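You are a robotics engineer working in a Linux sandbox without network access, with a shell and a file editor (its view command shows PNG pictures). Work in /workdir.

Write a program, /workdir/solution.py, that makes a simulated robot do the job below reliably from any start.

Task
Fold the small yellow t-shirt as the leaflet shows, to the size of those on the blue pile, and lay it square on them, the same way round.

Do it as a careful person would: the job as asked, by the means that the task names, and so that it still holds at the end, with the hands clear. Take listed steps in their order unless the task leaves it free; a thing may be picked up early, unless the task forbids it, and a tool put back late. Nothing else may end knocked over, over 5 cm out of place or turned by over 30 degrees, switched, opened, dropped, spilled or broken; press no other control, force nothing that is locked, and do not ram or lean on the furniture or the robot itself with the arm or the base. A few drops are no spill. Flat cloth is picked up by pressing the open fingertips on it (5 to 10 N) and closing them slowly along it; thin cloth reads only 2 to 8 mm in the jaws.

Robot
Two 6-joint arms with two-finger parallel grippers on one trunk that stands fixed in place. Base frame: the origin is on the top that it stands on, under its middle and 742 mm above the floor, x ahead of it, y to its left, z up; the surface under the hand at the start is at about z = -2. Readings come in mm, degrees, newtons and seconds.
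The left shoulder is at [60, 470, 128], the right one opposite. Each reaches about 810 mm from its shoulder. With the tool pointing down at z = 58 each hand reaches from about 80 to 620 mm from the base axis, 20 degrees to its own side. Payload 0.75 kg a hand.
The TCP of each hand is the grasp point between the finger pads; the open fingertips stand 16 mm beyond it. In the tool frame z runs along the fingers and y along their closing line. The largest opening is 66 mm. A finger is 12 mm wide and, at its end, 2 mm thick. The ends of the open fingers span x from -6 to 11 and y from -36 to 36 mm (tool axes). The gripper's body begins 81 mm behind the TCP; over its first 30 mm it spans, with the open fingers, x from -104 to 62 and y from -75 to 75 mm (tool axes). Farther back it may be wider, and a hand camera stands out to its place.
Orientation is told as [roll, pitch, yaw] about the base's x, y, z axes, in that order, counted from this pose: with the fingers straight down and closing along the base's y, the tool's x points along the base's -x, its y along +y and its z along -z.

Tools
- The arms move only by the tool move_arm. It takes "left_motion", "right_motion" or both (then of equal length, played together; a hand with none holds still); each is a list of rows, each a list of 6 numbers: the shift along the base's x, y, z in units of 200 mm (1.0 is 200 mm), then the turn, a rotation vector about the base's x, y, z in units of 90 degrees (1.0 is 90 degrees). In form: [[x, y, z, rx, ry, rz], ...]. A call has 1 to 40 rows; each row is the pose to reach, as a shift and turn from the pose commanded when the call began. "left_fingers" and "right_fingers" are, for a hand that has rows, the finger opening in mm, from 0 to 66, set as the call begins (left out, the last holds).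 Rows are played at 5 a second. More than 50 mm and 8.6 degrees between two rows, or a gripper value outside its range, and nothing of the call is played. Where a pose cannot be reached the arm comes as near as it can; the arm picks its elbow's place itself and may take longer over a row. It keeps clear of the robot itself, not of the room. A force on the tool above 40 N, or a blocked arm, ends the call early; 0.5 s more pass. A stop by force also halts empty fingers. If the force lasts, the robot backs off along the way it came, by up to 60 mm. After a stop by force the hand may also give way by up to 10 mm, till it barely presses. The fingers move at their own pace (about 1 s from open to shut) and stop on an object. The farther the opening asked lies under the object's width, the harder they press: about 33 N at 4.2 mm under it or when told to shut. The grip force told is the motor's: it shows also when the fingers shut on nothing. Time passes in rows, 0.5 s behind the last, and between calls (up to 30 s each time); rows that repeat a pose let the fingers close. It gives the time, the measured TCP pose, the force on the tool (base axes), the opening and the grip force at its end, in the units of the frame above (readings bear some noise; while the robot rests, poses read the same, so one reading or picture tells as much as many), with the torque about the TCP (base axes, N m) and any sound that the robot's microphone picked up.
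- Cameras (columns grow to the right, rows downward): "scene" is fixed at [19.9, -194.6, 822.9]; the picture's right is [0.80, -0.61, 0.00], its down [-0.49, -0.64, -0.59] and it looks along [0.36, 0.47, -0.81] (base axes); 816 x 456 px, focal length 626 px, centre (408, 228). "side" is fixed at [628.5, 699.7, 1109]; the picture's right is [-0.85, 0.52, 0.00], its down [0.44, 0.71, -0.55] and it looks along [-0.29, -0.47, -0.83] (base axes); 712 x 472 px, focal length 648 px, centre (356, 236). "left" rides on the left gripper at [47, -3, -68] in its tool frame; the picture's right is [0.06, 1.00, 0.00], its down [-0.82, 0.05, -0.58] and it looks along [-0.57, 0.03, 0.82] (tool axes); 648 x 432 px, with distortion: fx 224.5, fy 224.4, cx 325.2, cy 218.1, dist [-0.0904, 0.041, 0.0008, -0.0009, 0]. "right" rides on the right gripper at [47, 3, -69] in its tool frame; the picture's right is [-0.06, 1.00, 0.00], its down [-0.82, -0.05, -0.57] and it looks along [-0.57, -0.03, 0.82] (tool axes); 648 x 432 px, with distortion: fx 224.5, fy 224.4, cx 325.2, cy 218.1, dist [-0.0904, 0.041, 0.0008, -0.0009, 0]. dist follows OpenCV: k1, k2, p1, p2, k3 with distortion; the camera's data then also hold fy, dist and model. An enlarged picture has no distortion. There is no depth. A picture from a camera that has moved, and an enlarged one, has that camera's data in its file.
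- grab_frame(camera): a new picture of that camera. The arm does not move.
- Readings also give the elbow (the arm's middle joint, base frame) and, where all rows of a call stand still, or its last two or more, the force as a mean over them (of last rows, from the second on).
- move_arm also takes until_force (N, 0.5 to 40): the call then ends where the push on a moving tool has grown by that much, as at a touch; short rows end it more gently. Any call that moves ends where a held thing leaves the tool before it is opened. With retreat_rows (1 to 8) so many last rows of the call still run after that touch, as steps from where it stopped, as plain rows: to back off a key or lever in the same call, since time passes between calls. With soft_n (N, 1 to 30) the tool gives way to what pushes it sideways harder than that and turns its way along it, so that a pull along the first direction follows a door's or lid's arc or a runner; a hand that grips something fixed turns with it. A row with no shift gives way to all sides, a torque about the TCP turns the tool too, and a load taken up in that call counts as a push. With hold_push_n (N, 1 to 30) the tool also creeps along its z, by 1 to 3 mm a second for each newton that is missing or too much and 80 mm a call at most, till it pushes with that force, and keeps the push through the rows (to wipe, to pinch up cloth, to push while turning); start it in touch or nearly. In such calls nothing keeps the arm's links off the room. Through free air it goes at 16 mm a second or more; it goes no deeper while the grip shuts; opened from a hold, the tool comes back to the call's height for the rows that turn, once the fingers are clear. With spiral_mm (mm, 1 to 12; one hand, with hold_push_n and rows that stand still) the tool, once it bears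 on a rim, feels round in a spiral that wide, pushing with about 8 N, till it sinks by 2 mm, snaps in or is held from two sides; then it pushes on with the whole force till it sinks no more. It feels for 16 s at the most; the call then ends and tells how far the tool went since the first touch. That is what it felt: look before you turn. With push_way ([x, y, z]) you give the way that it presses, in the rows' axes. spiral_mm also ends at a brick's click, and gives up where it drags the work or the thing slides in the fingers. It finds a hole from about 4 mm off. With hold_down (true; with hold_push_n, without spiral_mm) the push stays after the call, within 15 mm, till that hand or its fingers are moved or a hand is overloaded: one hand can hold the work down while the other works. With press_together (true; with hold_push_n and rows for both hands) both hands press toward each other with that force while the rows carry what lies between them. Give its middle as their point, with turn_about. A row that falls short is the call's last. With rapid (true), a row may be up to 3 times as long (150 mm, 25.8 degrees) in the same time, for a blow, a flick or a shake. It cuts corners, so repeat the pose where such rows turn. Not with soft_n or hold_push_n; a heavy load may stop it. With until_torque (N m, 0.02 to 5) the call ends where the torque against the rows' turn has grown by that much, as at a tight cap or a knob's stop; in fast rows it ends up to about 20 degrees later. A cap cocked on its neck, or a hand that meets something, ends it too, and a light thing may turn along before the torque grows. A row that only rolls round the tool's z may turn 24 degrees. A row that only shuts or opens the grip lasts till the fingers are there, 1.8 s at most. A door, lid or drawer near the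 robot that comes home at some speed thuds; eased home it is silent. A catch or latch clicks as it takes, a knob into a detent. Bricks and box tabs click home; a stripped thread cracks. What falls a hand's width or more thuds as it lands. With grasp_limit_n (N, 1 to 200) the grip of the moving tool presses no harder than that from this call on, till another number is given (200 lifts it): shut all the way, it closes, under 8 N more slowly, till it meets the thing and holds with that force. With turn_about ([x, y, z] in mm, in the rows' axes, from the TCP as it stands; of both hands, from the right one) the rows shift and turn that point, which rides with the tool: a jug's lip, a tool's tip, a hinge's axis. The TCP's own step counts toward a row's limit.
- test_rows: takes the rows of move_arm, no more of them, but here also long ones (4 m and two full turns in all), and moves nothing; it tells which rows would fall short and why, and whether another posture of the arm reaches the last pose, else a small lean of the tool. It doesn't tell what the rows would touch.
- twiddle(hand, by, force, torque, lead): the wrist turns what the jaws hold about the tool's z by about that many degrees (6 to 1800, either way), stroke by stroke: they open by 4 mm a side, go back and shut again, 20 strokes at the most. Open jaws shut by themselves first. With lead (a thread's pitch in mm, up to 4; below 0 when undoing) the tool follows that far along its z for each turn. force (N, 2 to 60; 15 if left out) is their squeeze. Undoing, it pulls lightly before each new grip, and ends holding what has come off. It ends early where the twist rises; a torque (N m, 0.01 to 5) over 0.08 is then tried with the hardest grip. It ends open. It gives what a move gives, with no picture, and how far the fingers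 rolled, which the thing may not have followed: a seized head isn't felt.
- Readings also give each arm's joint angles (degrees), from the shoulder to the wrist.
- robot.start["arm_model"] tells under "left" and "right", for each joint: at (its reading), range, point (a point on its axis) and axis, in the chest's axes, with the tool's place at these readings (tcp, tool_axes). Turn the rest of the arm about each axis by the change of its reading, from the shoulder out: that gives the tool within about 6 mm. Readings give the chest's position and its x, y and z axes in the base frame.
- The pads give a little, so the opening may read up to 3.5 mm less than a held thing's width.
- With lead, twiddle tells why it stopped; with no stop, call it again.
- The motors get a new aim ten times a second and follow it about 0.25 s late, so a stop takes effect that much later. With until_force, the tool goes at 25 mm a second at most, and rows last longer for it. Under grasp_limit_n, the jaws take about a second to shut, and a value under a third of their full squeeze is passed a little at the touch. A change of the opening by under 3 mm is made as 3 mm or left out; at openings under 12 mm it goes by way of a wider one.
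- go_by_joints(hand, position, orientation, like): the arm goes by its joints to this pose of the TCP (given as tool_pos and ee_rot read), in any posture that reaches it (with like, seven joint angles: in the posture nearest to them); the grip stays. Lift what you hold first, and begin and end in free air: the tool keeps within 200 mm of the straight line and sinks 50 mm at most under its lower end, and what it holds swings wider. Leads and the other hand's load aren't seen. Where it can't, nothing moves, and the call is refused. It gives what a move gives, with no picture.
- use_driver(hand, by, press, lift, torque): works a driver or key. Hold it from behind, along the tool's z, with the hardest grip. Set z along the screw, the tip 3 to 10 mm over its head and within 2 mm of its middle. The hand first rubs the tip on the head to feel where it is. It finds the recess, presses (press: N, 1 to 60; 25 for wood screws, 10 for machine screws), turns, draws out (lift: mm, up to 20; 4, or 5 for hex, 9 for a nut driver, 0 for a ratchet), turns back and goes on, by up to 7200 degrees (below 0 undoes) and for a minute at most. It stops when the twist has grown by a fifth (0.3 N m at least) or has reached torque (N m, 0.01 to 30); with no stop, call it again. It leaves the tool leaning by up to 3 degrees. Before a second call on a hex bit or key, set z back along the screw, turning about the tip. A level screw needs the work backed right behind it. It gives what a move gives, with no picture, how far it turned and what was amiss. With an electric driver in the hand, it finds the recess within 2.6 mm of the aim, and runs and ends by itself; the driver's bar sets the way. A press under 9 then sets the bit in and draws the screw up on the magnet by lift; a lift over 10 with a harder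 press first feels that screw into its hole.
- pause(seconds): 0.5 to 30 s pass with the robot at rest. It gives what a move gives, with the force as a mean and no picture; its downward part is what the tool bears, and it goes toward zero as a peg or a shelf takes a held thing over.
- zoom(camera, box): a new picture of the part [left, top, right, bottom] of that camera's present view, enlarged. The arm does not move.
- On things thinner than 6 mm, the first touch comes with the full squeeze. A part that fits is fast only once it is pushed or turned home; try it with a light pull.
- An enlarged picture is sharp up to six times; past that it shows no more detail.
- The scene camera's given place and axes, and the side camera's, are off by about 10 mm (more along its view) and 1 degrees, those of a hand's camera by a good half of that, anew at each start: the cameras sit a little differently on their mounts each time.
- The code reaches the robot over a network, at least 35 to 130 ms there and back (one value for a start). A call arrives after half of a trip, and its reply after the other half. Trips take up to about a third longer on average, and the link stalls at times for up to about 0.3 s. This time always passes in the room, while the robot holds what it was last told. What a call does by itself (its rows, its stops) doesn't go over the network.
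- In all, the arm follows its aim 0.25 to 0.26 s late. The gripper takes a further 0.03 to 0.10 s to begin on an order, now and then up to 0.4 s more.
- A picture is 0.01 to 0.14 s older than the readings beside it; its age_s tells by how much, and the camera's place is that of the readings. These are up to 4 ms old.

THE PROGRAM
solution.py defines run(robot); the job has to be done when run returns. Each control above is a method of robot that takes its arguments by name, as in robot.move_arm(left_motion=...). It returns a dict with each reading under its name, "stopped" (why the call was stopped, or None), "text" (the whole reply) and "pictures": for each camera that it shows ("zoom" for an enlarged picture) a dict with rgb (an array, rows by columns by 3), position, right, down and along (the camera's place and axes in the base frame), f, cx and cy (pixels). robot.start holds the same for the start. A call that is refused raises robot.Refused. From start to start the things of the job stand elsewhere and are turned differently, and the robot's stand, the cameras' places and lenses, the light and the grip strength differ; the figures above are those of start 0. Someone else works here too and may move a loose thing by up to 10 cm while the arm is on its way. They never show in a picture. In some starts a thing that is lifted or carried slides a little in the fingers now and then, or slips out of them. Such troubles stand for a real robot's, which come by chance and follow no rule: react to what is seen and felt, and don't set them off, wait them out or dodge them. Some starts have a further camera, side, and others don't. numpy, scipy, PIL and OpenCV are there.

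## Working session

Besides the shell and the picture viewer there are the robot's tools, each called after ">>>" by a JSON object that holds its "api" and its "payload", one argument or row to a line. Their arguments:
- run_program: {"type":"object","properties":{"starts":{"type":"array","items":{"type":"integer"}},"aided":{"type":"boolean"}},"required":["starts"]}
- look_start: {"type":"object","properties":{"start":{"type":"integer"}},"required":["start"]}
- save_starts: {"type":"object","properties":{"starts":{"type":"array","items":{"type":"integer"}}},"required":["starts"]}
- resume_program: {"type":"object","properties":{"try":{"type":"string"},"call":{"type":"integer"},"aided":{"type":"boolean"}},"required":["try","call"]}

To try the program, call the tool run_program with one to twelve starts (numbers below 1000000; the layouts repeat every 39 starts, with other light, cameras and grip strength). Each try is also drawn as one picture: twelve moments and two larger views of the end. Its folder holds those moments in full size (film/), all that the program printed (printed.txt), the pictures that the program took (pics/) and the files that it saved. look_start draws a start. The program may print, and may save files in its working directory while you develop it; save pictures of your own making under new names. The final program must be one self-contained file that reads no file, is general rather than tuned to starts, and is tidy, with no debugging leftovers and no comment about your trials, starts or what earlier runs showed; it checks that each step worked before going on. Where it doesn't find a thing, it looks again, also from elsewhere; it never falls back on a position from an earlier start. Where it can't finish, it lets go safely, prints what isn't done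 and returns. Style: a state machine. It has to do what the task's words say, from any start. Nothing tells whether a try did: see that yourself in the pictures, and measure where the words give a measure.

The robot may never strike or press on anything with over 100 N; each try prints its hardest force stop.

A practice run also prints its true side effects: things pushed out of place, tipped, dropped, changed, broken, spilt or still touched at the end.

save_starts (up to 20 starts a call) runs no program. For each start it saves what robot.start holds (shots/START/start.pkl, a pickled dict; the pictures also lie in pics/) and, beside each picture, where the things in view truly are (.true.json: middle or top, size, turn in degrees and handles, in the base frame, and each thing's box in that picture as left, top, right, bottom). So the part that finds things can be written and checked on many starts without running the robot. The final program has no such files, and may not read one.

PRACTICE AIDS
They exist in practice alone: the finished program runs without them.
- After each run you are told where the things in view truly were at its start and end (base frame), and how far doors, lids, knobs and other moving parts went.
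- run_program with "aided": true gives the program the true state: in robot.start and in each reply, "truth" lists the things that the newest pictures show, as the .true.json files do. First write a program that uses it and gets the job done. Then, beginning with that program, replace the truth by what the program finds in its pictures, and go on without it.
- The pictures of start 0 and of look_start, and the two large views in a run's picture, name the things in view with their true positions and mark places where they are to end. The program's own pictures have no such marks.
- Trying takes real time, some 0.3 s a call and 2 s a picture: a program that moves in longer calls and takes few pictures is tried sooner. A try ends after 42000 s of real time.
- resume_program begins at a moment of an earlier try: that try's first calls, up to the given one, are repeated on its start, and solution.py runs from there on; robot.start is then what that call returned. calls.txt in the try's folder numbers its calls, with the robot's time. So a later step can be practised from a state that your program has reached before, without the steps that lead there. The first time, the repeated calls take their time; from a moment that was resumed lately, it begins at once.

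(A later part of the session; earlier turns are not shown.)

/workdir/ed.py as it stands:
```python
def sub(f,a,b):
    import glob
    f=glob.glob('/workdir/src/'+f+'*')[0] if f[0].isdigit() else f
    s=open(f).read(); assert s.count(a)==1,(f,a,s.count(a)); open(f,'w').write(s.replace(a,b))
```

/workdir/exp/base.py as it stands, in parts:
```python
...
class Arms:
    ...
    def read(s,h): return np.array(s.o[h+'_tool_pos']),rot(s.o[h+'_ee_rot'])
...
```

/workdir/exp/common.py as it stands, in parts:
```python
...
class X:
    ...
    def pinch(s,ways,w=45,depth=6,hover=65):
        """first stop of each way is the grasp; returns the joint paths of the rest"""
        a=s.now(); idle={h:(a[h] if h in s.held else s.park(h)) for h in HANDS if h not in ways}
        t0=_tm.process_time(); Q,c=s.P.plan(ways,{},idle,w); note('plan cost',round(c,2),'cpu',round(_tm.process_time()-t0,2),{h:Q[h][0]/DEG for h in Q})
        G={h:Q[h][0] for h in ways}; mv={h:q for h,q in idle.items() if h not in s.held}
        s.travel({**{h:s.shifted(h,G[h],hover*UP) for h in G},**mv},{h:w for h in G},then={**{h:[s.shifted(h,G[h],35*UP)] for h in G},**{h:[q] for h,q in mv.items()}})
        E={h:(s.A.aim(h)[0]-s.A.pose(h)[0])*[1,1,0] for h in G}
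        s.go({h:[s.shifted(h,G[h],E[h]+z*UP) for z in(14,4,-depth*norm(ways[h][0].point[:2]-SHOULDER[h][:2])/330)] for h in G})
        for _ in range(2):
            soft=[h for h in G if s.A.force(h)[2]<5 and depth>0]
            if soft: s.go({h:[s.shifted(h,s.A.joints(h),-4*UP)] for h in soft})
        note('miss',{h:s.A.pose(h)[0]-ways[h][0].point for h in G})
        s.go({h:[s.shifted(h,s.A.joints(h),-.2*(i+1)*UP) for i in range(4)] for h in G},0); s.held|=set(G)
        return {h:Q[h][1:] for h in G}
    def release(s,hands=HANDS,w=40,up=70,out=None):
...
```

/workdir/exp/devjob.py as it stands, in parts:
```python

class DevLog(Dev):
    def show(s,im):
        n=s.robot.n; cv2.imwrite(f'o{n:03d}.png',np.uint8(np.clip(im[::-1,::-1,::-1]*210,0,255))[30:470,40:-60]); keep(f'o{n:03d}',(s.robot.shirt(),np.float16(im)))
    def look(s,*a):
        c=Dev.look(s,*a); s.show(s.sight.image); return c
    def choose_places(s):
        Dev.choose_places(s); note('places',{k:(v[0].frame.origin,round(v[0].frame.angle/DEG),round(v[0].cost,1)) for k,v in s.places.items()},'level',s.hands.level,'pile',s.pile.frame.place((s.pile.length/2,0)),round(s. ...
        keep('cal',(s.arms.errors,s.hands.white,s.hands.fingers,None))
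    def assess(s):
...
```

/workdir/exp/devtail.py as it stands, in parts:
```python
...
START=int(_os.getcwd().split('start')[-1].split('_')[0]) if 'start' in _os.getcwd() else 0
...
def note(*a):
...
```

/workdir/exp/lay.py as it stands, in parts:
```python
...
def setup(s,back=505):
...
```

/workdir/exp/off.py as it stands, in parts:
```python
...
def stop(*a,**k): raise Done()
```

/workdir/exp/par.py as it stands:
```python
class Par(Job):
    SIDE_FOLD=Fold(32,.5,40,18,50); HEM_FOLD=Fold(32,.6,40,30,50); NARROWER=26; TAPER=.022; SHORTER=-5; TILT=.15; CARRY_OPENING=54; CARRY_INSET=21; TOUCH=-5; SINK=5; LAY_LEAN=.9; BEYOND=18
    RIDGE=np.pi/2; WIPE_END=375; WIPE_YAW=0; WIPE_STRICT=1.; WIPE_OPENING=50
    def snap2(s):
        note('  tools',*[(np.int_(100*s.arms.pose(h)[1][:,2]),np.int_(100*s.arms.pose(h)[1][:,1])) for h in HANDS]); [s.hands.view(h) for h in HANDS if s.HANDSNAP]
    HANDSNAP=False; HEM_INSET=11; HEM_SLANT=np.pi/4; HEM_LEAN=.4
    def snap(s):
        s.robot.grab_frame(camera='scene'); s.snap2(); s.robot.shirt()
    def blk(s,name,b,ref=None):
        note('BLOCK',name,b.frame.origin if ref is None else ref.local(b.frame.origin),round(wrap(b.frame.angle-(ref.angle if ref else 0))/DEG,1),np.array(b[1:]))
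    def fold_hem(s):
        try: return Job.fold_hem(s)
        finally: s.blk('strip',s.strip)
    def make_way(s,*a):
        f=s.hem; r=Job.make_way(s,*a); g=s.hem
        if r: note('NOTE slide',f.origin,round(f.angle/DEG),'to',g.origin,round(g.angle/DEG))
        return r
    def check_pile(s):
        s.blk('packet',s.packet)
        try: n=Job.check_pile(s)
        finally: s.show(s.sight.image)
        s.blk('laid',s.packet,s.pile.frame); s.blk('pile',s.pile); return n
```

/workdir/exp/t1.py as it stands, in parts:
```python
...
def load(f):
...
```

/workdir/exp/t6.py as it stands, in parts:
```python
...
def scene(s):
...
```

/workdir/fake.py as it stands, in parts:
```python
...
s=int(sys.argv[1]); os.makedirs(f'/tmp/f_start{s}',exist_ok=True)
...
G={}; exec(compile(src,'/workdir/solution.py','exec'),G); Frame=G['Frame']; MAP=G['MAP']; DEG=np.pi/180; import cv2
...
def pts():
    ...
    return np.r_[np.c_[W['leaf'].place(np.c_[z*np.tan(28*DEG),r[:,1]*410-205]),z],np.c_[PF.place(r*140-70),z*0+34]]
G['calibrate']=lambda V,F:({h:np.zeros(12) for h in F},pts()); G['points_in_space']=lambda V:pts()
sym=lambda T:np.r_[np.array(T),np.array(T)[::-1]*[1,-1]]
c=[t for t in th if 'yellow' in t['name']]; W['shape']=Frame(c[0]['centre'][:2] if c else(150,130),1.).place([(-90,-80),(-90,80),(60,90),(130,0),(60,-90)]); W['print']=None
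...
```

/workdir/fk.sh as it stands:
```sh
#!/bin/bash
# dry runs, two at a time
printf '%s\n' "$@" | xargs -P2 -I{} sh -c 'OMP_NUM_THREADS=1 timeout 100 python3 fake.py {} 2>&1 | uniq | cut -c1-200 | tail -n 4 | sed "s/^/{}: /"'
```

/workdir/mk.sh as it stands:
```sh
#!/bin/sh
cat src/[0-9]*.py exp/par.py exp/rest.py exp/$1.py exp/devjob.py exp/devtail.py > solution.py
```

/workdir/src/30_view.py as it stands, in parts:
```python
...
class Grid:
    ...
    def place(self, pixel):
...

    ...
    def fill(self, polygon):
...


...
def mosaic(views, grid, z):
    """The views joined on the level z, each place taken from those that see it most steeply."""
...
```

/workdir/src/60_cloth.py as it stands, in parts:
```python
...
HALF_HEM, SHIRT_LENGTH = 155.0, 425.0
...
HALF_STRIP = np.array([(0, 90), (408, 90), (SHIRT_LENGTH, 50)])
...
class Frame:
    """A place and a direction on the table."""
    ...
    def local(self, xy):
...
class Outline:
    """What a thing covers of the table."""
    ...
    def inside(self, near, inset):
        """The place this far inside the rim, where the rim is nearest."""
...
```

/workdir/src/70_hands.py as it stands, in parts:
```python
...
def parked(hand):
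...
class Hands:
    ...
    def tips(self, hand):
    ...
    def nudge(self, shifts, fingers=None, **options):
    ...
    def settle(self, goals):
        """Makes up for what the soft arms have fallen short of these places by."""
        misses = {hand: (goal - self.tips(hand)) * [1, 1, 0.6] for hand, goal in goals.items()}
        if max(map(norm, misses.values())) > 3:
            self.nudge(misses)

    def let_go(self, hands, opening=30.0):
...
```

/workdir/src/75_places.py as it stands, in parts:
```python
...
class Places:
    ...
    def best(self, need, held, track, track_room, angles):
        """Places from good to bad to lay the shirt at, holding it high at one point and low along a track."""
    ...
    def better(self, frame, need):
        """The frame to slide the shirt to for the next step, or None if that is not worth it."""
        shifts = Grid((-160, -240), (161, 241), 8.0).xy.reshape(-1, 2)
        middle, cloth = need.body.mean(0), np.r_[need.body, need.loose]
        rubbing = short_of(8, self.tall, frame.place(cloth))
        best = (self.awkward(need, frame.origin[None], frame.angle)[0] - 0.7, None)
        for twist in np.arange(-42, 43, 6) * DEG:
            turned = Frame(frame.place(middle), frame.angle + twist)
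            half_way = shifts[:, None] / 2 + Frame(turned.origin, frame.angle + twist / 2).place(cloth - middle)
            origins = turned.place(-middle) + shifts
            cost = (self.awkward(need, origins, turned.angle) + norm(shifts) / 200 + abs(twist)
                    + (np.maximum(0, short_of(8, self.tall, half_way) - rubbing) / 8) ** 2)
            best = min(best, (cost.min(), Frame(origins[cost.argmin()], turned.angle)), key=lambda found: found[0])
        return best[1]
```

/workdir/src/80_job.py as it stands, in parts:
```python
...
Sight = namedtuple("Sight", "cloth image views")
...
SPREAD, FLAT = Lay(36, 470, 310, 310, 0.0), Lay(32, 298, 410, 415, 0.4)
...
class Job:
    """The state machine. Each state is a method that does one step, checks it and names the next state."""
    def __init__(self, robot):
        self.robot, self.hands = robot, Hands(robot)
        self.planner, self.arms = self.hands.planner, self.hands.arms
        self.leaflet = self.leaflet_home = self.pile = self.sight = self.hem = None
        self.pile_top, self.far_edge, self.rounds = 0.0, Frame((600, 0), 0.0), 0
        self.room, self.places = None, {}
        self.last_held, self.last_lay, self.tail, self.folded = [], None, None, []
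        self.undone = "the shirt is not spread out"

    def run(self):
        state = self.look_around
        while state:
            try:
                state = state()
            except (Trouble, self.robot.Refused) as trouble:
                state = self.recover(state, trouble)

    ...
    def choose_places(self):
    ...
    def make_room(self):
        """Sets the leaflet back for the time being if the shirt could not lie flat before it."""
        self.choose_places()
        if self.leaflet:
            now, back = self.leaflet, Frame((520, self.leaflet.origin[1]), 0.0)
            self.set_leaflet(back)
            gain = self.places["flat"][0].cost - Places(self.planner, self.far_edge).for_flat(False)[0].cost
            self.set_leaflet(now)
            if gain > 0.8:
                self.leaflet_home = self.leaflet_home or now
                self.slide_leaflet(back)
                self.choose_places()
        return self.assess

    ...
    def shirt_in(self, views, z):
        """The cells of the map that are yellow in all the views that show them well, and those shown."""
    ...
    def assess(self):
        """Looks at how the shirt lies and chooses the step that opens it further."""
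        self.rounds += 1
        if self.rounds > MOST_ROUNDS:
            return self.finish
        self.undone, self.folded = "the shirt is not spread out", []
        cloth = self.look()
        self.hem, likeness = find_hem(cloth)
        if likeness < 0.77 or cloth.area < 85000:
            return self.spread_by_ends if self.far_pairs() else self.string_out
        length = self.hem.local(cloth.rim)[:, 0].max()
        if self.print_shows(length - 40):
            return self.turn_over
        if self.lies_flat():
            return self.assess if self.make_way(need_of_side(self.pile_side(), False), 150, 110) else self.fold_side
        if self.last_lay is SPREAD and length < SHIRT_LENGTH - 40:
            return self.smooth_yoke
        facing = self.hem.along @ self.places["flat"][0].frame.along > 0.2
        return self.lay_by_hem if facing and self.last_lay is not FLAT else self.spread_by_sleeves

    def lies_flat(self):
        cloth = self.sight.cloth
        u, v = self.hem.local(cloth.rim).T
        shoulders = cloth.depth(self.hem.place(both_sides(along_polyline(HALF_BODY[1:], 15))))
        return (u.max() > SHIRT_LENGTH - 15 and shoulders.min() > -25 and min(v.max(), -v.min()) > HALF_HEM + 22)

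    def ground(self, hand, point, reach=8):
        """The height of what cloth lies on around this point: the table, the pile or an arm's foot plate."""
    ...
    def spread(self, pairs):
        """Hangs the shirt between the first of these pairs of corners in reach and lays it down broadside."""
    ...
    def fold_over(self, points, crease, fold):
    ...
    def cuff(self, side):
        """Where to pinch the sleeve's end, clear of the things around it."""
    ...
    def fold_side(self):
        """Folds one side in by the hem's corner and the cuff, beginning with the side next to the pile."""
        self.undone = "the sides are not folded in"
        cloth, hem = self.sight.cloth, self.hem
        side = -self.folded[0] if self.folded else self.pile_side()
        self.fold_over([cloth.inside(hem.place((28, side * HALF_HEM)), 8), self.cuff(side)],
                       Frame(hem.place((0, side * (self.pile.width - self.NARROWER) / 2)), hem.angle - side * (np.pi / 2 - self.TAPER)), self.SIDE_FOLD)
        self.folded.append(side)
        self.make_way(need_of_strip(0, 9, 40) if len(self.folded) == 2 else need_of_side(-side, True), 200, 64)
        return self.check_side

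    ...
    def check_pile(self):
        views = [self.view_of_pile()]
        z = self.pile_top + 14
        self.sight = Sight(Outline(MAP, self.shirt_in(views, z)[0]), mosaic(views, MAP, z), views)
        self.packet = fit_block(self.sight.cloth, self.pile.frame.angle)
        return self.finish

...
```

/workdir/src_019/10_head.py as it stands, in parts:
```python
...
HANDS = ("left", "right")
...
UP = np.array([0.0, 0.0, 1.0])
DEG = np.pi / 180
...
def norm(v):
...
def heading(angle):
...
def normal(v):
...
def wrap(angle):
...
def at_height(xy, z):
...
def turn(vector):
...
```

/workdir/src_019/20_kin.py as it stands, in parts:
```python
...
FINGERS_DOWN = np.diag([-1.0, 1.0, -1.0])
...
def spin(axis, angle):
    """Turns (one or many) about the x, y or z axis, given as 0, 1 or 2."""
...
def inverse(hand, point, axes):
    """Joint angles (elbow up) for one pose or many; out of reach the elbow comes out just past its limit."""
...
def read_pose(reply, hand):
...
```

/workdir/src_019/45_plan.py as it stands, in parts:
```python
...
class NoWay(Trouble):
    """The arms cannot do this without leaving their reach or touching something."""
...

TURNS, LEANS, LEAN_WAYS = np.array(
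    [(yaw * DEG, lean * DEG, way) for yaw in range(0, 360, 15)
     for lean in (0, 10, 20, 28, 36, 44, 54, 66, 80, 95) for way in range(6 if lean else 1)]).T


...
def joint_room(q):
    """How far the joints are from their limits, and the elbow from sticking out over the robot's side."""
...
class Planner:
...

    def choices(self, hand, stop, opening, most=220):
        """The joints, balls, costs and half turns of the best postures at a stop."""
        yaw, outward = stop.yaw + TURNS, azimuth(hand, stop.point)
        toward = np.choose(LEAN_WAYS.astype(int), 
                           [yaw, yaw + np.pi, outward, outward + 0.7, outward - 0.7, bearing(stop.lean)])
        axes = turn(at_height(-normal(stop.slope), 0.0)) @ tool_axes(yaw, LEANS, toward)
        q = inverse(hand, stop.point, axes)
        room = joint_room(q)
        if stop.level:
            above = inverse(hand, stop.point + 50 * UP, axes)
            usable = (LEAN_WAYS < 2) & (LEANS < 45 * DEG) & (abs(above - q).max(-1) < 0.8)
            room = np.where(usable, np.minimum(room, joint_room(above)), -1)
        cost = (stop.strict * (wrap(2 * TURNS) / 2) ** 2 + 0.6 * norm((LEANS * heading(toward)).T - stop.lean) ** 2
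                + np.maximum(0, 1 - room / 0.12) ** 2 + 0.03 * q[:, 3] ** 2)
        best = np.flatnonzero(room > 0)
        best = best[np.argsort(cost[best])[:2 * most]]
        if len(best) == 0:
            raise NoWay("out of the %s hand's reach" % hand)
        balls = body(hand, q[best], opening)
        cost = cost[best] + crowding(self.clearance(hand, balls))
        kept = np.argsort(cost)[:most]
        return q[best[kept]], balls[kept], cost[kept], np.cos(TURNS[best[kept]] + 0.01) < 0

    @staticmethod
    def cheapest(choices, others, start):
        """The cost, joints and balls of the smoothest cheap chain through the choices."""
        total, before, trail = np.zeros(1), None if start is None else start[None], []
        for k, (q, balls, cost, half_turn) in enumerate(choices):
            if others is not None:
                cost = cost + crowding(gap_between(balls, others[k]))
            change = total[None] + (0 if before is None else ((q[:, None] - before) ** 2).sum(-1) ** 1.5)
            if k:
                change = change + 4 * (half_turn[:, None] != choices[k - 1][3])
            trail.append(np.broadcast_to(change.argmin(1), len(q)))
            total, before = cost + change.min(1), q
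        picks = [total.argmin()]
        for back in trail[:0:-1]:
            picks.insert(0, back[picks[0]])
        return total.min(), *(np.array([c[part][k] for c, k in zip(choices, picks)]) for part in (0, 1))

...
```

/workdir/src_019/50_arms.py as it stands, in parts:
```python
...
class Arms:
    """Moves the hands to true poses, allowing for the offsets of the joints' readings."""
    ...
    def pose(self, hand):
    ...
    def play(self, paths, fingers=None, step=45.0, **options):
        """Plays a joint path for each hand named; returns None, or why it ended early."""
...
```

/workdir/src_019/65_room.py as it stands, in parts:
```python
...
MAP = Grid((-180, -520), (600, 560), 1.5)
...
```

```bash
cd /workdir && python3 - <<'E'
from ed import sub
sub('75','''norm(shifts) / 200 + abs(twist)
''','''norm(shifts) / 200 + abs(twist)
                    + (max(0, abs(turned.along[1]) - 0.45) / 0.15) ** 2
''')
sub('80','''        if self.last_lay is SPREAD and length < SHIRT_LENGTH - 40:
            return self.smooth_yoke
        facing = self.hem.along @ self.places["flat"][0].frame.along > 0.2
        return self.lay_by_hem if facing and self.last_lay is not FLAT else self.spread_by_sleeves
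''','''        if length < SHIRT_LENGTH - 30 and self.hem.along @ self.pile.frame.along < -0.2:
            if self.steps[-1] in (self.spread_by_sleeves, self.spread_by_ends):
                return self.smooth_yoke
            if self.steps[-1] == self.smooth_yoke and self.steps.count(self.smooth_yoke) > 2:
                return self.lay_by_hem
        return self.spread_by_sleeves
''')
sub('80','''        if self.lies_flat():
''','''        if self.lies_flat() and self.hem.along @ self.pile.frame.along < -0.2:
''')
sub('80','''            try:
                state = state()
''','''            if state != self.assess:
                self.steps.append(state)
            try:
                state = state()
''')
sub('80','''        self.room, self.places = None, {}
''','''        self.room, self.places, self.steps = None, {}, []
''')
sub('80','''> HALF_HEM + 22)''','''> HALF_HEM + (62 if self.rounds < 9 else 22))''')
sub('80','''        self.fold_over([cloth.inside(hem.place((28, side * HALF_HEM)), 8), self.cuff(side)],
                       Frame(hem.place((0, side * (self.pile.width - self.NARROWER) / 2)), hem.angle - side * (np.pi / 2 - self.TAPER)), self.SIDE_FOLD)
''','''        points = [self.cuff(side), cloth.inside(hem.place((28, side * HALF_HEM)), 8)]
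        crease = Frame(hem.place((0, side * (self.pile.width - self.NARROWER) / 2)), hem.angle - side * (np.pi / 2 - self.TAPER))
        try:
            if self.SEQ and self.folded: raise NoWay("")
            self.fold_over(points, crease, self.SIDE_FOLD)
        except NoWay:
            if self.hands.holding:
                raise
            for point in points:
                self.fold_over([point], crease, self.SIDE_FOLD)
''')
sub('80','''        self.sight = Sight(Outline(MAP, self.shirt_in(views, z)[0]), mosaic(views, MAP, z), views)
''','''        hull = cv2.convexHull(np.float32(MAP.xy[self.shirt_in(views, z)[0]]))[:, 0]
        self.sight = Sight(Outline(MAP, MAP.fill(hull)), mosaic(views, MAP, z), views)
''')
sub('80','z = self.pile_top + 14','z = self.pile_top + 20')
sub('70','''        misses = {hand: (goal - self.tips(hand)) * [1, 1, 0.6] for hand, goal in goals.items()}
        if max(map(norm, misses.values())) > 3:
            self.nudge(misses)
''','''        for _ in range(2):
            misses = {hand: (goal - self.tips(hand)) * [1, 1, 0.5] for hand, goal in goals.items()}
            misses = {hand: miss for hand, miss in misses.items() if norm(miss) > 4}
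            if misses:
                self.nudge(misses)
''')
sub('80','Frame((520, self.leaflet.origin[1]), 0.0)','Frame((515, self.leaflet.origin[1]), 0.0)')
sub('exp/par.py','RIDGE=np.pi/2;','SEQ=False; RIDGE=np.pi/2;')
E
cat > exp/e10.py <<'E'
STARTS=[1288,1291,1293,1299,1306,1310,1323,1287,1295,1289,1303,1320]
class Dev(Par):
    def __init__(s,r):
        Par.__init__(s,r); k=STARTS.index(START) if START in STARTS else 0
        s.variant=k%2; s.RIDGE=0 if k%3==1 else np.pi/2; s.SEQ=k%3==2; note('NOTE ridge',s.RIDGE,'seq',s.SEQ)
    def smooth_yoke(s):
        s.WIPE_YAW,s.WIPE_OPENING=[(0,50),(np.pi/2,20)][s.variant%2]; note('NOTE wipe',s.variant%2); s.variant+=1
        return Par.smooth_yoke(s)
E
./mk.sh e10 && ./fk.sh 1288 1291 1293 1299 1306 1310 1323 1287 1295 1289 1303 1320; for s in 1288 1291 1293 1299 1306 1310 1323 1287 1295 1289 1303 1320; do echo $s $(grep -c ^places /tmp/f_start$s/notes.txt) $(grep -c 'NOTE slide' /tmp/f_start$s/notes.txt) $(grep -c ROUND /tmp/f_start$s/notes.txt) $(grep 'BLOCK laid' /tmp/f_start$s/notes.txt); done
```

```text
1291: fold_side: the hands cannot get at the shirt where it lies
1291: 1291 4 time 122
1288: carry_to_pile: no free way
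1288: 1288 1 time 462
1293: fold_hem: no room for the hands
1293: 1293 6 time 499
1299: fold_side: the hands cannot get at the shirt where it lies
1299: 1299 12 time 129
1310: 1310 23 time 194
1306: carry_to_pile: the arms can do it in none of the ways
1306: 1306 19 time 457
1323: fold_side: the hands cannot get at the shirt where it lies
1323: 1323 36 time 123
1287: 1287 0 time 215
1295: 1295 8 time 192
1303: 1303 16 time 187
1289: fold_hem: the hands cannot get at the shirt where it lies
1289: 1289 2 time 388
1320: fold_side: the hands cannot get at the shirt where it lies
1320: 1320 33 time 130
1288 1 9 13
1291 1 1 13
1293 1 10 13
1299 1 1 13
1306 1 9 13
1310 1 3 4 BLOCK laid [-1.4 -0.7] 0.6 [222.5 181.2 1.9 1.9]
1323 1 1 13
1287 1 4 4 BLOCK laid [-1.9 -0.3] -0.2 [222.4 181.2 1.1 1.2]
1295 1 3 4 BLOCK laid [-1.3 -1.9] 0.6 [221.6 180.9 0.9 1.1]
1289 1 8 13
1303 1 3 4 BLOCK laid [-1.7 0.2] -0.3 [222.4 181.8 1. 1.1]
1320 1 2 13
```

```bash
cd /workdir && for s in 1288 1291 1293 1299 1306 1323 1289 1320; do echo == $s; grep -v '^#\|tools' /tmp/f_start$s/notes.txt | sed 's/np.float64//g; s/array//g; s/level.*pile/pile/' | awk '{print} /TROUBLE/{exit}' | grep -v 'ROUND [12]' | cut -c1-330; done
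```

```text
== 1288
NOTE ridge 1.5707963267948966 seq False
places {'rope': (([216., 140.]), 345, (0.1)), 'spread': (([180., 284.]), -20, (0.9)), 'flat': (([372., 272.]), 200, (6.7))} pile [ 108.2 -245.7] 4 [220.2 178.4   2.5   2.2  34. ] leaflet None
ROUND 3 area 105255 like 0.99 len [308.9 243.9] print False -> smooth_yoke
NOTE wipe 0
NOTE slide [467.5 180.1] 160 to [441.4  87.4] 148
ROUND 4 area 144076 like 1.0 len [428.2 250.2] print False -> fold_side
NOTE slide [441.6  87. ] 148 to [353.6 -33. ] 148
NOTE slide [343.9 -43.9] 147 to [354.4  -1.7] 153
BLOCK strip [361.8  10.5] 154.0 [421.6 178.4   2.8   2.6]
TROUBLE carry_to_pile no free way ['  File "/workdir/solution.py", line 1775, in carry_to_pile', '  File "/workdir/solution.py", line 1002, in pinch', '    ~~~~~~~~~~^^^^^^^^^^^^^^^^^^^^^^^^^^^^^^^^^^^^^^^^^^^^^^^^^^^^^^^^^^^^^^^^^^^^^^^^^^^^', '                ^^^^^^^^^^^^^^^^^^^^^^^^^^^^', '    lag = self.hover(postures, openi
== 1291
NOTE ridge 0 seq False
places {'rope': (([276., 116.]), 15, (3.1)), 'spread': (([ 0., 80.]), -5, (19.9)), 'flat': (([324., 116.]), 185, (17.5))} pile [ 124.2 -211. ] 7 [220.6 178.7   2.    2.5  34. ] leaflet None
ROUND 3 area 105480 like 0.99 len [309.1 244.6] print False -> smooth_yoke
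NOTE wipe 1
NOTE slide [304.6  52.8] 175 to [336.6  60.8] 175
ROUND 4 area 143037 like 0.99 len [426.2 251.9] print False -> fold_side
TROUBLE fold_side the hands cannot get at the shirt where it lies ['    ~~~~~~~~~~~~~~^^^^^^^^^^^^^^^^^^^^^^^^^^^^^^^^', '    r=old(self,*a); f(self,*a); return r', '    paths = self.share_out(points, lambda hand, point: [', '  File "/workdir/solution.py", line 1663, in share_out', 'NoWay: the hands cannot get at the shirt where
== 1293
NOTE ridge 1.5707963267948966 seq True
places {'rope': (([228., 152.]), 345, (0.2)), 'spread': (([120., 104.]), -15, (1.3)), 'flat': (([408., 212.]), 190, (5.7))} pile [ 263.9 -234.2] -7 [220.9 176.9   2.4   2.3  34. ] leaflet None
ROUND 3 area 105806 like 1.0 len [310.3 242.4] print False -> smooth_yoke
NOTE wipe 0
NOTE slide [416.8  25.3] 165 to [445.  133.3] 171
ROUND 4 area 143070 like 0.99 len [427.1 250.1] print False -> fold_side
NOTE slide [442.9 133.2] 171 to [349.7 -44.9] 147
NOTE slide [341.6 -59.3] 145 to [368.6 -17.4] 151
BLOCK strip [375.   -1.7] 153.1 [422.1 179.4   2.4   2.6]
TROUBLE fold_hem no room for the hands ['  File "/workdir/solution.py", line 1834, in fold_hem', '                ~~~~~~~~~~~~^^^', '    self.fold_over([cloth.inside(strip.frame.place((0, side * 62)), 9) for side in (1, -1)], crease, self.HEM_FOLD)', '  File "/workdir/fake.py", line 22, in new', '  File "/workdir/solution.py", l
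== 1299
NOTE ridge 1.5707963267948966 seq False
places {'rope': (([228., 164.]), 345, (0.4)), 'spread': (([168., 284.]), -15, (9.9)), 'flat': (([324.,  92.]), 180, (9.0))} pile [ 165.9 -208. ] -2 [221.4 178.4   2.    2.4  34. ] leaflet None
ROUND 3 area 105054 like 1.0 len [308.6 240.8] print False -> smooth_yoke
NOTE wipe 1
NOTE slide [464.2 206.3] 165 to [363.4  37.7] 141
ROUND 4 area 144011 like 1.0 len [427.4 250.2] print False -> fold_side
TROUBLE fold_side the hands cannot get at the shirt where it lies ['    ~~~~~~~~~~~~~~^^^^^^^^^^^^^^^^^^^^^^^^^^^^^^^^', '    r=old(self,*a); f(self,*a); return r', '    paths = self.share_out(points, lambda hand, point: [', '  File "/workdir/solution.py", line 1663, in share_out', 'NoWay: the hands cannot get at the shirt where
== 1306
NOTE ridge 0 seq False
places {'rope': (([240., 128.]), 172, (0.0)), 'spread': (([120.,  80.]), -5, (2.3)), 'flat': (([324.,  44.]), 180, (8.2))} pile [ 240.9 -255.8] -3 [220.1 177.5   2.    2.2  34. ] leaflet None
ROUND 3 area 105462 like 0.99 len [308.3 242.8] print False -> smooth_yoke
NOTE wipe 0
NOTE slide [425.4  53.6] 175 to [446.6 137.3] 169
ROUND 4 area 143329 like 0.99 len [427.1 250.9] print False -> fold_side
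NOTE slide [445.1 138.4] 169 to [333.5 -46.4] 145
NOTE slide [324.3 -58.4] 144 to [351.8 -16.9] 150
BLOCK strip [359.4  -4.6] 150.9 [421.3 178.5   2.5   2.9]
TROUBLE carry_to_pile the arms can do it in none of the ways ['  File "/workdir/solution.py", line 1774, in carry_to_pile', '                   ~~~~~~~~~~~~~~^^^^^^^^^^^^^^^^^^^^^^^^^^^^^^^^^^^^^^^^^^^^^^^^^^^^', '    raise NoWay("the arms can do it in none of the ways")']
== 1323
NOTE ridge 1.5707963267948966 seq False
places {'rope': (([240., 128.]), 172, (0.0)), 'spread': (([84., 68.]), -5, (8.2)), 'flat': (([324.,  92.]), 180, (8.2))} pile [ 198.3 -261.6] -3 [220.  177.9   2.2   2.4  34. ] leaflet None
ROUND 3 area 105540 like 1.0 len [309.8 241.7] print False -> smooth_yoke
NOTE wipe 0
NOTE slide [389.5  41.5] 175 to [334.9  25.6] 139
ROUND 4 area 143745 like 0.99 len [427.9 249.5] print False -> fold_side
TROUBLE fold_side the hands cannot get at the shirt where it lies ['    ~~~~~~~~~~~~~~^^^^^^^^^^^^^^^^^^^^^^^^^^^^^^^^', '    r=old(self,*a); f(self,*a); return r', '    paths = self.share_out(points, lambda hand, point: [', '  File "/workdir/solution.py", line 1663, in share_out', 'NoWay: the hands cannot get at the shirt where
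== 1289
NOTE ridge 1.5707963267948966 seq False
places {'rope': (([ 216., -160.]), 15, (0.7)), 'spread': (([372., -76.]), 180, (13.4)), 'flat': (([  24., -100.]), -20, (6.0))} pile [211.3 209.2] 172 [220.7 179.2   2.    2.3  34. ] leaflet None
ROUND 3 area 104863 like 0.99 len [312.2 246.8] print False -> smooth_yoke
NOTE wipe 1
NOTE slide [ 66.7 -74.5] -1 to [  27.3 -215.1] 5
NOTE slide [  26.9 -216.5] 6 to [ -70. -220.] 0
ROUND 4 area 143208 like 0.99 len [427.8 249.5] print False -> assess
ROUND 5 area 143190 like 0.99 len [427.2 248.3] print False -> fold_side
NOTE slide [ -70.2 -220.2] 0 to [ 45.8 -59.6] -30
NOTE slide [ 54.  -48.2] -31 to [ -18.  -144.2] -31
BLOCK strip [ -23.6 -156.1] -30.3 [421.1 180.1   2.8   2.4]
TROUBLE fold_hem the hands cannot get at the shirt where it lies ['  File "/workdir/solution.py", line 1834, in fold_hem', '                ~~~~~~~~~~~~^^^', '    self.make_way(need_of_strip(205, 395, 75), 300, 64)', '  File "/workdir/solution.py", line 1837, in make_way', '               ~~~~~~~~~~~~^^^^^^', '    a=j.hem; r=_mw
== 1320
NOTE ridge 1.5707963267948966 seq True
places {'rope': (([240.,  -4.]), 15, (0.0)), 'spread': (([60., 44.]), 20, (8.6)), 'flat': (([312., 176.]), 195, (18.3))} pile [  46.2 -246.6] 10 [220.4 178.7   2.1   2.4  34. ] leaflet None
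ROUND 3 area 105543 like 1.0 len [307.7 244. ] print False -> smooth_yoke
NOTE wipe 1
NOTE slide [347.  148.3] -160 to [334.2  67.6] -184
NOTE slide [333.4  67.5] 176 to [338.9  31.2] 170
ROUND 4 area 142884 like 0.99 len [425.7 249.4] print False -> assess
ROUND 5 area 143174 like 0.99 len [426.  250.6] print False -> fold_side
TROUBLE fold_side the hands cannot get at the shirt where it lies ['    ~~~~~~~~~~~~~~^^^^^^^^^^^^^^^^^^^^^^^^^^^^^^^^', '    r=old(self,*a); f(self,*a); return r', '    paths = self.share_out(points, lambda hand, point: [', '  File "/workdir/solution.py", line 1663, in share_out', 'NoWay: the hands cannot get at the shirt where
```

```bash
cd /workdir && nproc && python3 - <<'E'
from ed import sub
sub('fake.py',"G['points_in_space']=lambda V:pts()","G['points_in_space']=lambda V:pts(); G['middle_of_drawings']=lambda V,f,t:f.local(W['leaf'].origin)[1]+10; G['find_far_edge']=lambda *a:Frame((450,0),0.)")
E
cat > chain.py <<'E'
# plans the chain spread..carry in each layout with drawn outlines, no pictures
import sys; _a=sys.argv[1:]; __name__='y'; exec(open('exp/lay.py').read()); import traceback as tb
def note(*a): pass
exec(open('exp/par.py').read()); Rot=Rotation
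st=pickle.load(open('shots/0/start.pkl','rb')); sym=lambda T:np.r_[np.array(T),np.array(T)[::-1]*[1,-1]]
HF=np.array([(0,155),(245,155),(243,205),(318,252),(375,155),(425,50)]); H2=HALF_STRIP
class R:
    class Refused(Exception): pass
    start=st
    def __init__(s): s.o=dict(st,pictures={}); s.lim=0
    def move_arm(s,**kw):
        o=s.o=dict(s.o); o['stopped']=None
        for h in HANDS:
            if h+'_motion' in kw:
                p0=np.array(o[h+'_tool_pos']); r0=Rot.from_euler('xyz',o[h+'_ee_rot'],degrees=True)
                for r in np.array(kw[h+'_motion'])[-1:]:
                    o[h+'_tool_pos']=list(p0+200*r[:3]); o[h+'_ee_rot']=list((Rot.from_rotvec(r[3:]*np.pi/2)*r0).as_euler('xyz',degrees=True))
                P=read_pose(o,h)[0]; o[h+'_ft_force']=[0,0,12*(P[2]<s.job.ground(h,P))]
                if h+'_fingers' in kw: o[h+'_gripper_width']=max(3,kw[h+'_fingers'])
        return o
Arms.pressed=lambda *a:None
class C(Par):
    def look(s,*a): s.sight=Sight(Outline(MAP,MAP.fill(s.f.place(s.shape))),None,None); return s.sight.cloth
    def snap(s): s.tools.append([s.arms.pose(h)[1] for h in HANDS])
    def snap2(s): pass
    def look_at_pile(s): pass
    def make_way(s,*a):
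        r=Job.make_way(s,*a)
        if r: s.f=Frame(s.hem.origin+rng.normal(0,5,2),s.hem.angle+rng.normal(0,.03)); s.out+=' >(%d %d %d)'%(*s.f.origin,s.f.angle/DEG)
        return r
    def fold_over(s,p,c,f):
        Job.fold_over(s,p,c,f); s.out+=' F%d'%len(p)
        if f is s.HEM_FOLD: s.shape=sym([(208,90),(408,90),(425,50)])
        else: s.half[np.sign(s.f.local(c.origin)[1])]=H2; s.shape=np.r_[s.half[1],s.half[-1][::-1]*[1,-1]]
def make(n):
    pile,leaf,l2,P,room=setup(n,500); r=R(); j=r.job=C(r); j.planner.things=P.things; j.pile,j.pile_top,j.leaflet=pile,35,l2; j.hands.level=dict.fromkeys(HANDS,0.); j.out=''; j.tools=[]
    j.far_edge=Frame((600 if leaf else 455,0),0); j.choose_places(); old=j.hands.plan_anew
    j.arms.play({h:[parked(h)] for h in HANDS}); return j
def one(n):
    global rng; rng=np.random.default_rng(n)
    if scene(n%39)[0] is None: return
    j=make(n%39); g=j.places['spread'][0].frame; j.hem=j.f=Frame(g.place((300,0)),g.angle+np.pi); j.shape=sym([(0,155),(240,155),(300,245)]); j.look(); t=time.time()
    try:
        j.smooth_yoke(); j.shape=sym(HF); j.half={1:HF,-1:HF}; j.look(); j.hem=j.f; s=j.fold_side
        while s!=j.check_pile: s=s()
        j.out+=' '+' '.join(str(np.int_([100*T[k][:,2]@fr.across*np.sign(fr.across[1]) for T,fr in zip(j.tools,[j.f,j.pile.frame,j.pile.frame])])) for k in(0,1))
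    except Trouble as e: j.out+=' !! %s %s'%(e,[f.name for f in tb.extract_tb(e.__traceback__)][1:])
    print(n,'%.0fs'%(time.time()-t),j.out,flush=True)
if _a:
    import multiprocessing as mp
    ns=list(range(39)) if _a==['all'] else list(map(int,_a)); k=int(__import__('os').fork()>0)
    for n in ns[k::2]: one(n)
    if k: __import__('os').wait()
E
export OMP_NUM_THREADS=1; time python3 chain.py all | sort -n
```

```text
2Traceback (most recent call last):
  File "/workdir/chain.py", line 52, in <module>
    for n in ns[k::2]: one(n)
                       ~~~^^^
  File "/workdir/chain.py", line 46, in one
    j.out+=' '+' '.join(str(np.int_([100*T[k][:,2]@fr.across*np.sign(fr.across[1]) for T,fr in zip(j.tools,[j.f,j.pile.frame,j.pile.frame])])) for k in(0,1))
               ~~~~~~~~^^^^^^^^^^^^^^^^^^^^^^^^^^^^^^^^^^^^^^^^^^^^^^^^^^^^^^^^^^^^^^^^^^^^^^^^^^^^^^^^^^^^^^^^^^^^^^^^^^^^^^^^^^^^^^^^^^^^^^^^^^^^^^^^^^^^^^
  File "/workdir/chain.py", line 46, in <genexpr>
    j.out+=' '+' '.join(str(np.int_([100*T[k][:,2]@fr.across*np.sign(fr.across[1]) for T,fr in zip(j.tools,[j.f,j.pile.frame,j.pile.frame])])) for k in(0,1))
                                     ~~~~~~~~~~~~~^~~~~~~~~~
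ValueError: matmul: Input operand 1 has a mismatch in its core dimension 0, with gufunc signature (n?,k),(k,m?)->(n?,m?) (size 2 is different from 3)
Traceback (most recent call last):
  File "/workdir/chain.py", line 52, in <module>
    for n in ns[k::2]: one(n)
                       ~~~^^^
  File "/workdir/chain.py", line 46, in one
    j.out+=' '+' '.join(str(np.int_([100*T[k][:,2]@fr.across*np.sign(fr.across[1]) for T,fr in zip(j.tools,[j.f,j.pile.frame,j.pile.frame])])) for k in(0,1))
               ~~~~~~~~^^^^^^^^^^^^^^^^^^^^^^^^^^^^^^^^^^^^^^^^^^^^^^^^^^^^^^^^^^^^^^^^^^^^^^^^^^^^^^^^^^^^^^^^^^^^^^^^^^^^^^^^^^^^^^^^^^^^^^^^^^^^^^^^^^^^^^
  File "/workdir/chain.py", line 46, in <genexpr>
    j.out+=' '+' '.join(str(np.int_([100*T[k][:,2]@fr.across*np.sign(fr.across[1]) for T,fr in zip(j.tools,[j.f,j.pile.frame,j.pile.frame])])) for k in(0,1))
                                     ~~~~~~~~~~~~~^~~~~~~~~~
ValueError: matmul: Input operand 1 has a mismatch in its core dimension 0, with gufunc signature (n?,k),(k,m?)->(n?,m?) (size 2 is different from 3)

real	0m5.429s
user	0m5.096s
sys	0m0.272s
```

```bash
cd /workdir && sed -i 's/T\[k\]\[:,2\]@/T[k][:2,2]@/' chain.py; export OMP_NUM_THREADS=1; time python3 chain.py all | sort -n
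```

```text
0 4s  >(454 145 172) F2 >(429 225 208) F1 F1 >(464 87 170) F2 >(465 100 170) [  0 -69 -57] [29  0  0]
1 4s  >(467 106 171) F2 >(483 -23 184) F2 >(436 54 153) F2 [  0 -58 -57] [ 45 -45   0]
2 4s  >(39 -100 339) F2 >(61 0 335) F2 >(65 -22 334) F2 >(6 70 333) [-56   2   0] [ 0 67 36]
3 4s  >(478 154 177) F2 >(437 216 213) F2 >(440 85 168) F2 >(472 103 167) [-40 -67 -63] [17  0  0]
4 5s  >(458 145 173) F2 >(351 -66 143) F2 >(377 -1 151) F2 !! no free way ['carry_to_pile', 'pinch', 'press', 'hover', 'travel', 'free_way']
5 5s  >(475 97 179) F2 >(486 -16 179) F2 >(432 74 155) F2 >(440 43 153) !! the arms can do it in none of the ways ['carry_to_pile', 'first_possible']
6 4s  >(473 115 172) F2 >(485 10 186) F2 >(466 96 174) F2 >(485 114 172) [-29 -83 -80] [ 25 -34   0]
7 3s  >(407 283 209) F2 >(435 209 207) F1 F1 >(453 95 169) F2 >(458 106 170) [  0 -38 -33] [ 60 -29   0]
8 3s  >(483 180 174) F2 >(450 175 204) F1 F1 >(451 103 174) F2 >(481 131 174) [  0 -46 -30] [67 17  0]
9 4s  >(42 -113 342) F2 >(65 -23 329) F2 >(57 -50 333) F2 >(-10 50 335) [-17   0   0] [40 55 45]
10 4s  >(440 202 193) F2 >(447 180 211) F2 >(460 70 169) F2 >(482 75 168) [-45 -80 -78] [ 13 -34 -29]
11 4s  >(465 93 167) F2 >(488 -43 178) F2 >(473 88 172) F2 >(472 112 172) [  0 -80 -58] [52 56  0]
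12 3s  >(464 136 178) F2 >(444 209 212) F2 >(451 63 168) !! the hands cannot get at the shirt where it lies ['fold_hem', 'fold_hem', 'fold_over', 'fold_over', 'share_out']
13 4s  >(478 102 166) F2 >(489 79 191) F2 F2 >(506 96 190) [-24 -58 -56] [ 45 -16   0]
14 3s  >(461 121 168) F2 >(350 -72 146) F2 >(377 -25 152) !! the hands cannot get at the shirt where it lies ['fold_hem', 'fold_hem', 'fold_over', 'fold_over', 'share_out']
15 4s  >(446 129 171) F2 >(434 226 215) F2 >(451 86 170) F2 >(470 113 169) [-40 -69 -77] [17  0  0]
16 4s  >(35 -94 341) F2 >(76 -9 329) F2 F2 >(1 48 332) [-67 -15 -23] [14 45 41]
17 4s  >(47 -92 344) F2 >(68 -25 332) F2 F2 >(0 66 331) [-56  17  24] [ 0 67 56]
18 3s  >(457 115 167) F2 >(338 -50 144) F2 >(347 -18 152) !! no room for the hands ['fold_hem', 'fold_hem', 'fold_over', 'fold_over', 'plan_on', 'plan']
19 4s  >(463 95 165) F2 >(478 -60 175) F2 >(448 92 156) F2 >(451 48 157) [  0 -78 -69] [ 31 -33   0]
20 4s  >(466 112 179) F2 >(452 152 208) F2 >(450 76 169) F2 >(472 100 169) [-67 -80 -79] [ 17 -33   0]
21 4s  >(469 114 173) F2 >(497 -33 178) F2 >(459 69 171) F2 >(487 97 172) [  0 -69 -80] [ 53 -33   0]
22 3s  >(406 265 201) F2 >(452 172 205) F2 >(460 89 167) F2 [-40 -91 -70] [ 14 -34   0]
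23 4s  >(470 107 176) F2 >(477 -5 179) F2 >(438 53 155) F2 [  0 -85 -79] [ 44 -33 -29]
25 4s  >(447 205 194) F2 >(433 201 213) F2 >(459 77 174) F2 >(502 108 174) [  0 -30 -33] [ 67 -40   0]
26 4s  >(454 115 178) F2 >(446 219 214) F2 >(460 72 173) F2 >(488 104 174) [ -7 -58 -42] [ 47 -29   0]
27 4s  >(468 150 172) F2 >(444 197 208) F2 >(450 69 164) F2 [-32 -78 -63] [ 17 -17   0]
28 5s  >(452 127 170) F2 >(363 -57 148) F2 >(383 -17 153) F2 >(380 10 152) [-40 -74 -72] [ 30 -17   0]
29 4s  >(44 -94 344) F2 >(70 -16 332) F2 F2 >(7 70 333) [-17   0   0] [39 69 25]
30 4s  F2 >(354 -36 145) F2 F2 [-17 -88 -67] [ 17 -34   0]
31 4s  >(470 192 178) F2 >(405 -10 154) F2 >(420 -6 155) F2 >(431 18 157) [-34 -67 -56] [16  0  0]
32 4s  >(466 150 170) F2 >(368 -55 143) F2 F2 !! no free way ['carry_to_pile', 'pinch', 'press', 'hover', 'travel', 'free_way']
33 4s  >(447 202 196) F2 >(443 173 215) F2 >(461 88 175) F2 >(486 115 174) [  0 -43 -40] [ 55 -17   0]
34 4s  >(43 -214 364) F2 >(66 -32 334) F2 >(65 -32 333) F2 >(-14 20 339) [-67 -17 -32] [ 0 50  0]
35 4s  >(456 113 161) F2 >(386 -76 143) F2 F2 >(396 -17 150) [-17 -80 -78] [  6 -16   0]
36 4s  >(468 94 175) F2 >(485 -30 181) F2 >(455 83 160) F2 [-29 -88 -76] [ 30 -40   0]
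37 4s  >(46 -96 342) F2 >(78 -7 331) F2 F2 >(1 73 332) [-56   7   0] [ 0 78 54]
38 4s  >(471 123 177) F2 >(446 199 216) F2 >(452 99 172) F2 >(474 130 174) [  0 -61 -36] [54 60  0]
real	1m40.171s
user	3m4.872s
sys	0m5.984s
```

```bash
cd /workdir && python3 - <<'E'
from ed import sub
sub('45','''TURNS, LEANS, LEAN_WAYS = np.array(
    [(yaw * DEG, lean * DEG, way) for yaw in range(0, 360, 15)
     for lean in (0, 10, 20, 28, 36, 44, 54, 66, 80, 95) for way in range(6 if lean else 1)]).T
''','''# The tool's attitudes to choose from: its turn from the yaw wanted, its cant about the jaws' closing
# line, and its pitch about the ridge of cloth between them.
TURNS, CANTS, PITCHES = DEG * np.array(list(itertools.product(
    range(0, 360, 15), (-80, -66, -54, -44, -36, -28, -20, -10, 0, 10, 20, 28, 36, 44, 54, 66, 80),
    (-75, -51, -34, -17, 0, 17, 34, 51, 75)))).T
ATTITUDES = spin(2, TURNS) @ spin(0, PITCHES) @ spin(1, -CANTS) @ FINGERS_DOWN
''')
s=open('src/45_plan.py').read()
a=s.index('    def choices('); b=s.index('        best = np.flatnonzero(room > 0)')
s=s[:a]+'''    def choices(self, hand, stop, opening, most=220):
        """The joints, balls, costs and twists of the best postures at a stop."""
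        axes = turn(at_height(-normal(stop.slope), 0.0)) @ spin(2, stop.yaw) @ ATTITUDES
        q = inverse(hand, stop.point, axes)
        room = joint_room(q)
        if stop.level:
            above = inverse(hand, stop.point + 50 * UP, axes)
            usable = (PITCHES == 0) & (abs(CANTS) < 45 * DEG) & (abs(above - q).max(-1) < 0.8)
            room = np.where(usable, np.minimum(room, joint_room(above)), -1)
        ridge = heading(stop.yaw + TURNS)
        cost = (stop.strict * (wrap(2 * TURNS) / 2) ** 2 + 0.6 * (CANTS - stop.lean @ ridge) ** 2
                + 0.6 * max(1, stop.strict) * (PITCHES - stop.lean @ normal(ridge)) ** 2
                + np.maximum(0, 1 - room / 0.12) ** 2 + 0.03 * q[:, 3] ** 2)
'''+s[b:]
open('src/45_plan.py','w').write(s)
sub('45','''[:2 * most]]''','''[:4 * most]]''')
sub('45','''        return q[best[kept]], balls[kept], cost[kept], np.cos(TURNS[best[kept]] + 0.01) < 0
''','''        twist = 0.6 * stop.strict * CANTS + 12 * (np.cos(TURNS + 0.01) < 0)
        return q[best[kept]], balls[kept], cost[kept], twist[best[kept]]
''')
sub('45','(q, balls, cost, half_turn) in','(q, balls, cost, twist) in')
sub('45','4 * (half_turn[:, None] != choices[k - 1][3])','abs(twist[:, None] - choices[k - 1][3])')
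E
sed -n '/def carry_stops/,/def check_pile/p' src/80_job.py | head -30; python3 - <<'E'
import cv2,numpy as np,glob
ims=[cv2.resize(cv2.imread(f'/workdir/shots/{s}/pics/'+__import__('os').path.basename(glob.glob(f'/workdir/shots/{s}/pics/*side.png')[0])),(380,252)) for s in range(39) if glob.glob(f'/workdir/shots/{s}/pics/*side.png')][:20]
while len(ims)%5: ims.append(ims[0]*0)
cv2.imwrite('/workdir/v/a.png',np.vstack([np.hstack(ims[i:i+5]) for i in range(0,len(ims),5)]))
E
```

```text
    def carry_stops(self, packet, grips, across):
        """Stops that take all layers at the shoulders, hang the packet up and lay it on the pile the other side up."""
        pile, top, frame = self.pile.frame, self.pile_top, packet.frame
        left = np.sign(frame.across[1])
        first, last = leftward(left * frame.across), leftward(-left * pile.across)
        gap, off = across[0] - across[1], left * np.mean(across)
        hang = frame.local(np.mean(grips, 0))[0] - self.CARRY_OPENING / 2
        ridges, tilt = dict.fromkeys(HANDS, 0.0), self.TILT
        stops = [{hand: Stop(at_height(grip, self.hands.level[hand] + self.CARRY_OPENING / 2 * np.sin(tilt)), first,
                             3.0, True, slope=-tilt * frame.along) for hand, grip in zip(HANDS, grips)}]
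        high = top + hang + 40
        for share in (0.15, 0.45, 0.75, 1):
            stops.append(abreast(frame.place((hang - 0.7 * hang * share ** 1.5, off)), first, gap, high * share,
                                 ridges, 0.5, -0.5 * (1 - share) * frame.along))
        begin, end = frame.place((0.3 * hang, off)), pile.place((self.TOUCH, -off))
        for x in between([*begin, first], [*end, last], 5):
            clear_of_mast = np.sqrt(max(0, 1 - (x[1] / 210) ** 2)) * 150
            stops.append(abreast(np.array([max(x[0], clear_of_mast or x[0]), x[1]]), x[2], gap, high, ridges, 0.5))
        for share in np.linspace(0, 1, 8):
            u, z = self.TOUCH + (hang + self.BEYOND - self.TOUCH) * share, top + 20 + (hang - 20 - self.SINK) * (1 - share ** 1.25)
            stops.append(abreast(pile.place((u, -off)), last, gap, z, ridges, 1.0, -self.LAY_LEAN * share * pile.along))
        return stops

    def carry_to_pile(self):
        """Hangs the packet from its collar end, which keeps its folds shut, and lays it on the pile."""
        self.undone = "the shirt is not on the pile"
        self.look_at_pile()
        hands, cloth = self.hands, self.look(10)
        packet = self.packet = fit_block(cloth, self.hem.angle)
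        u, v = packet.frame.local(cloth.rim).T
```

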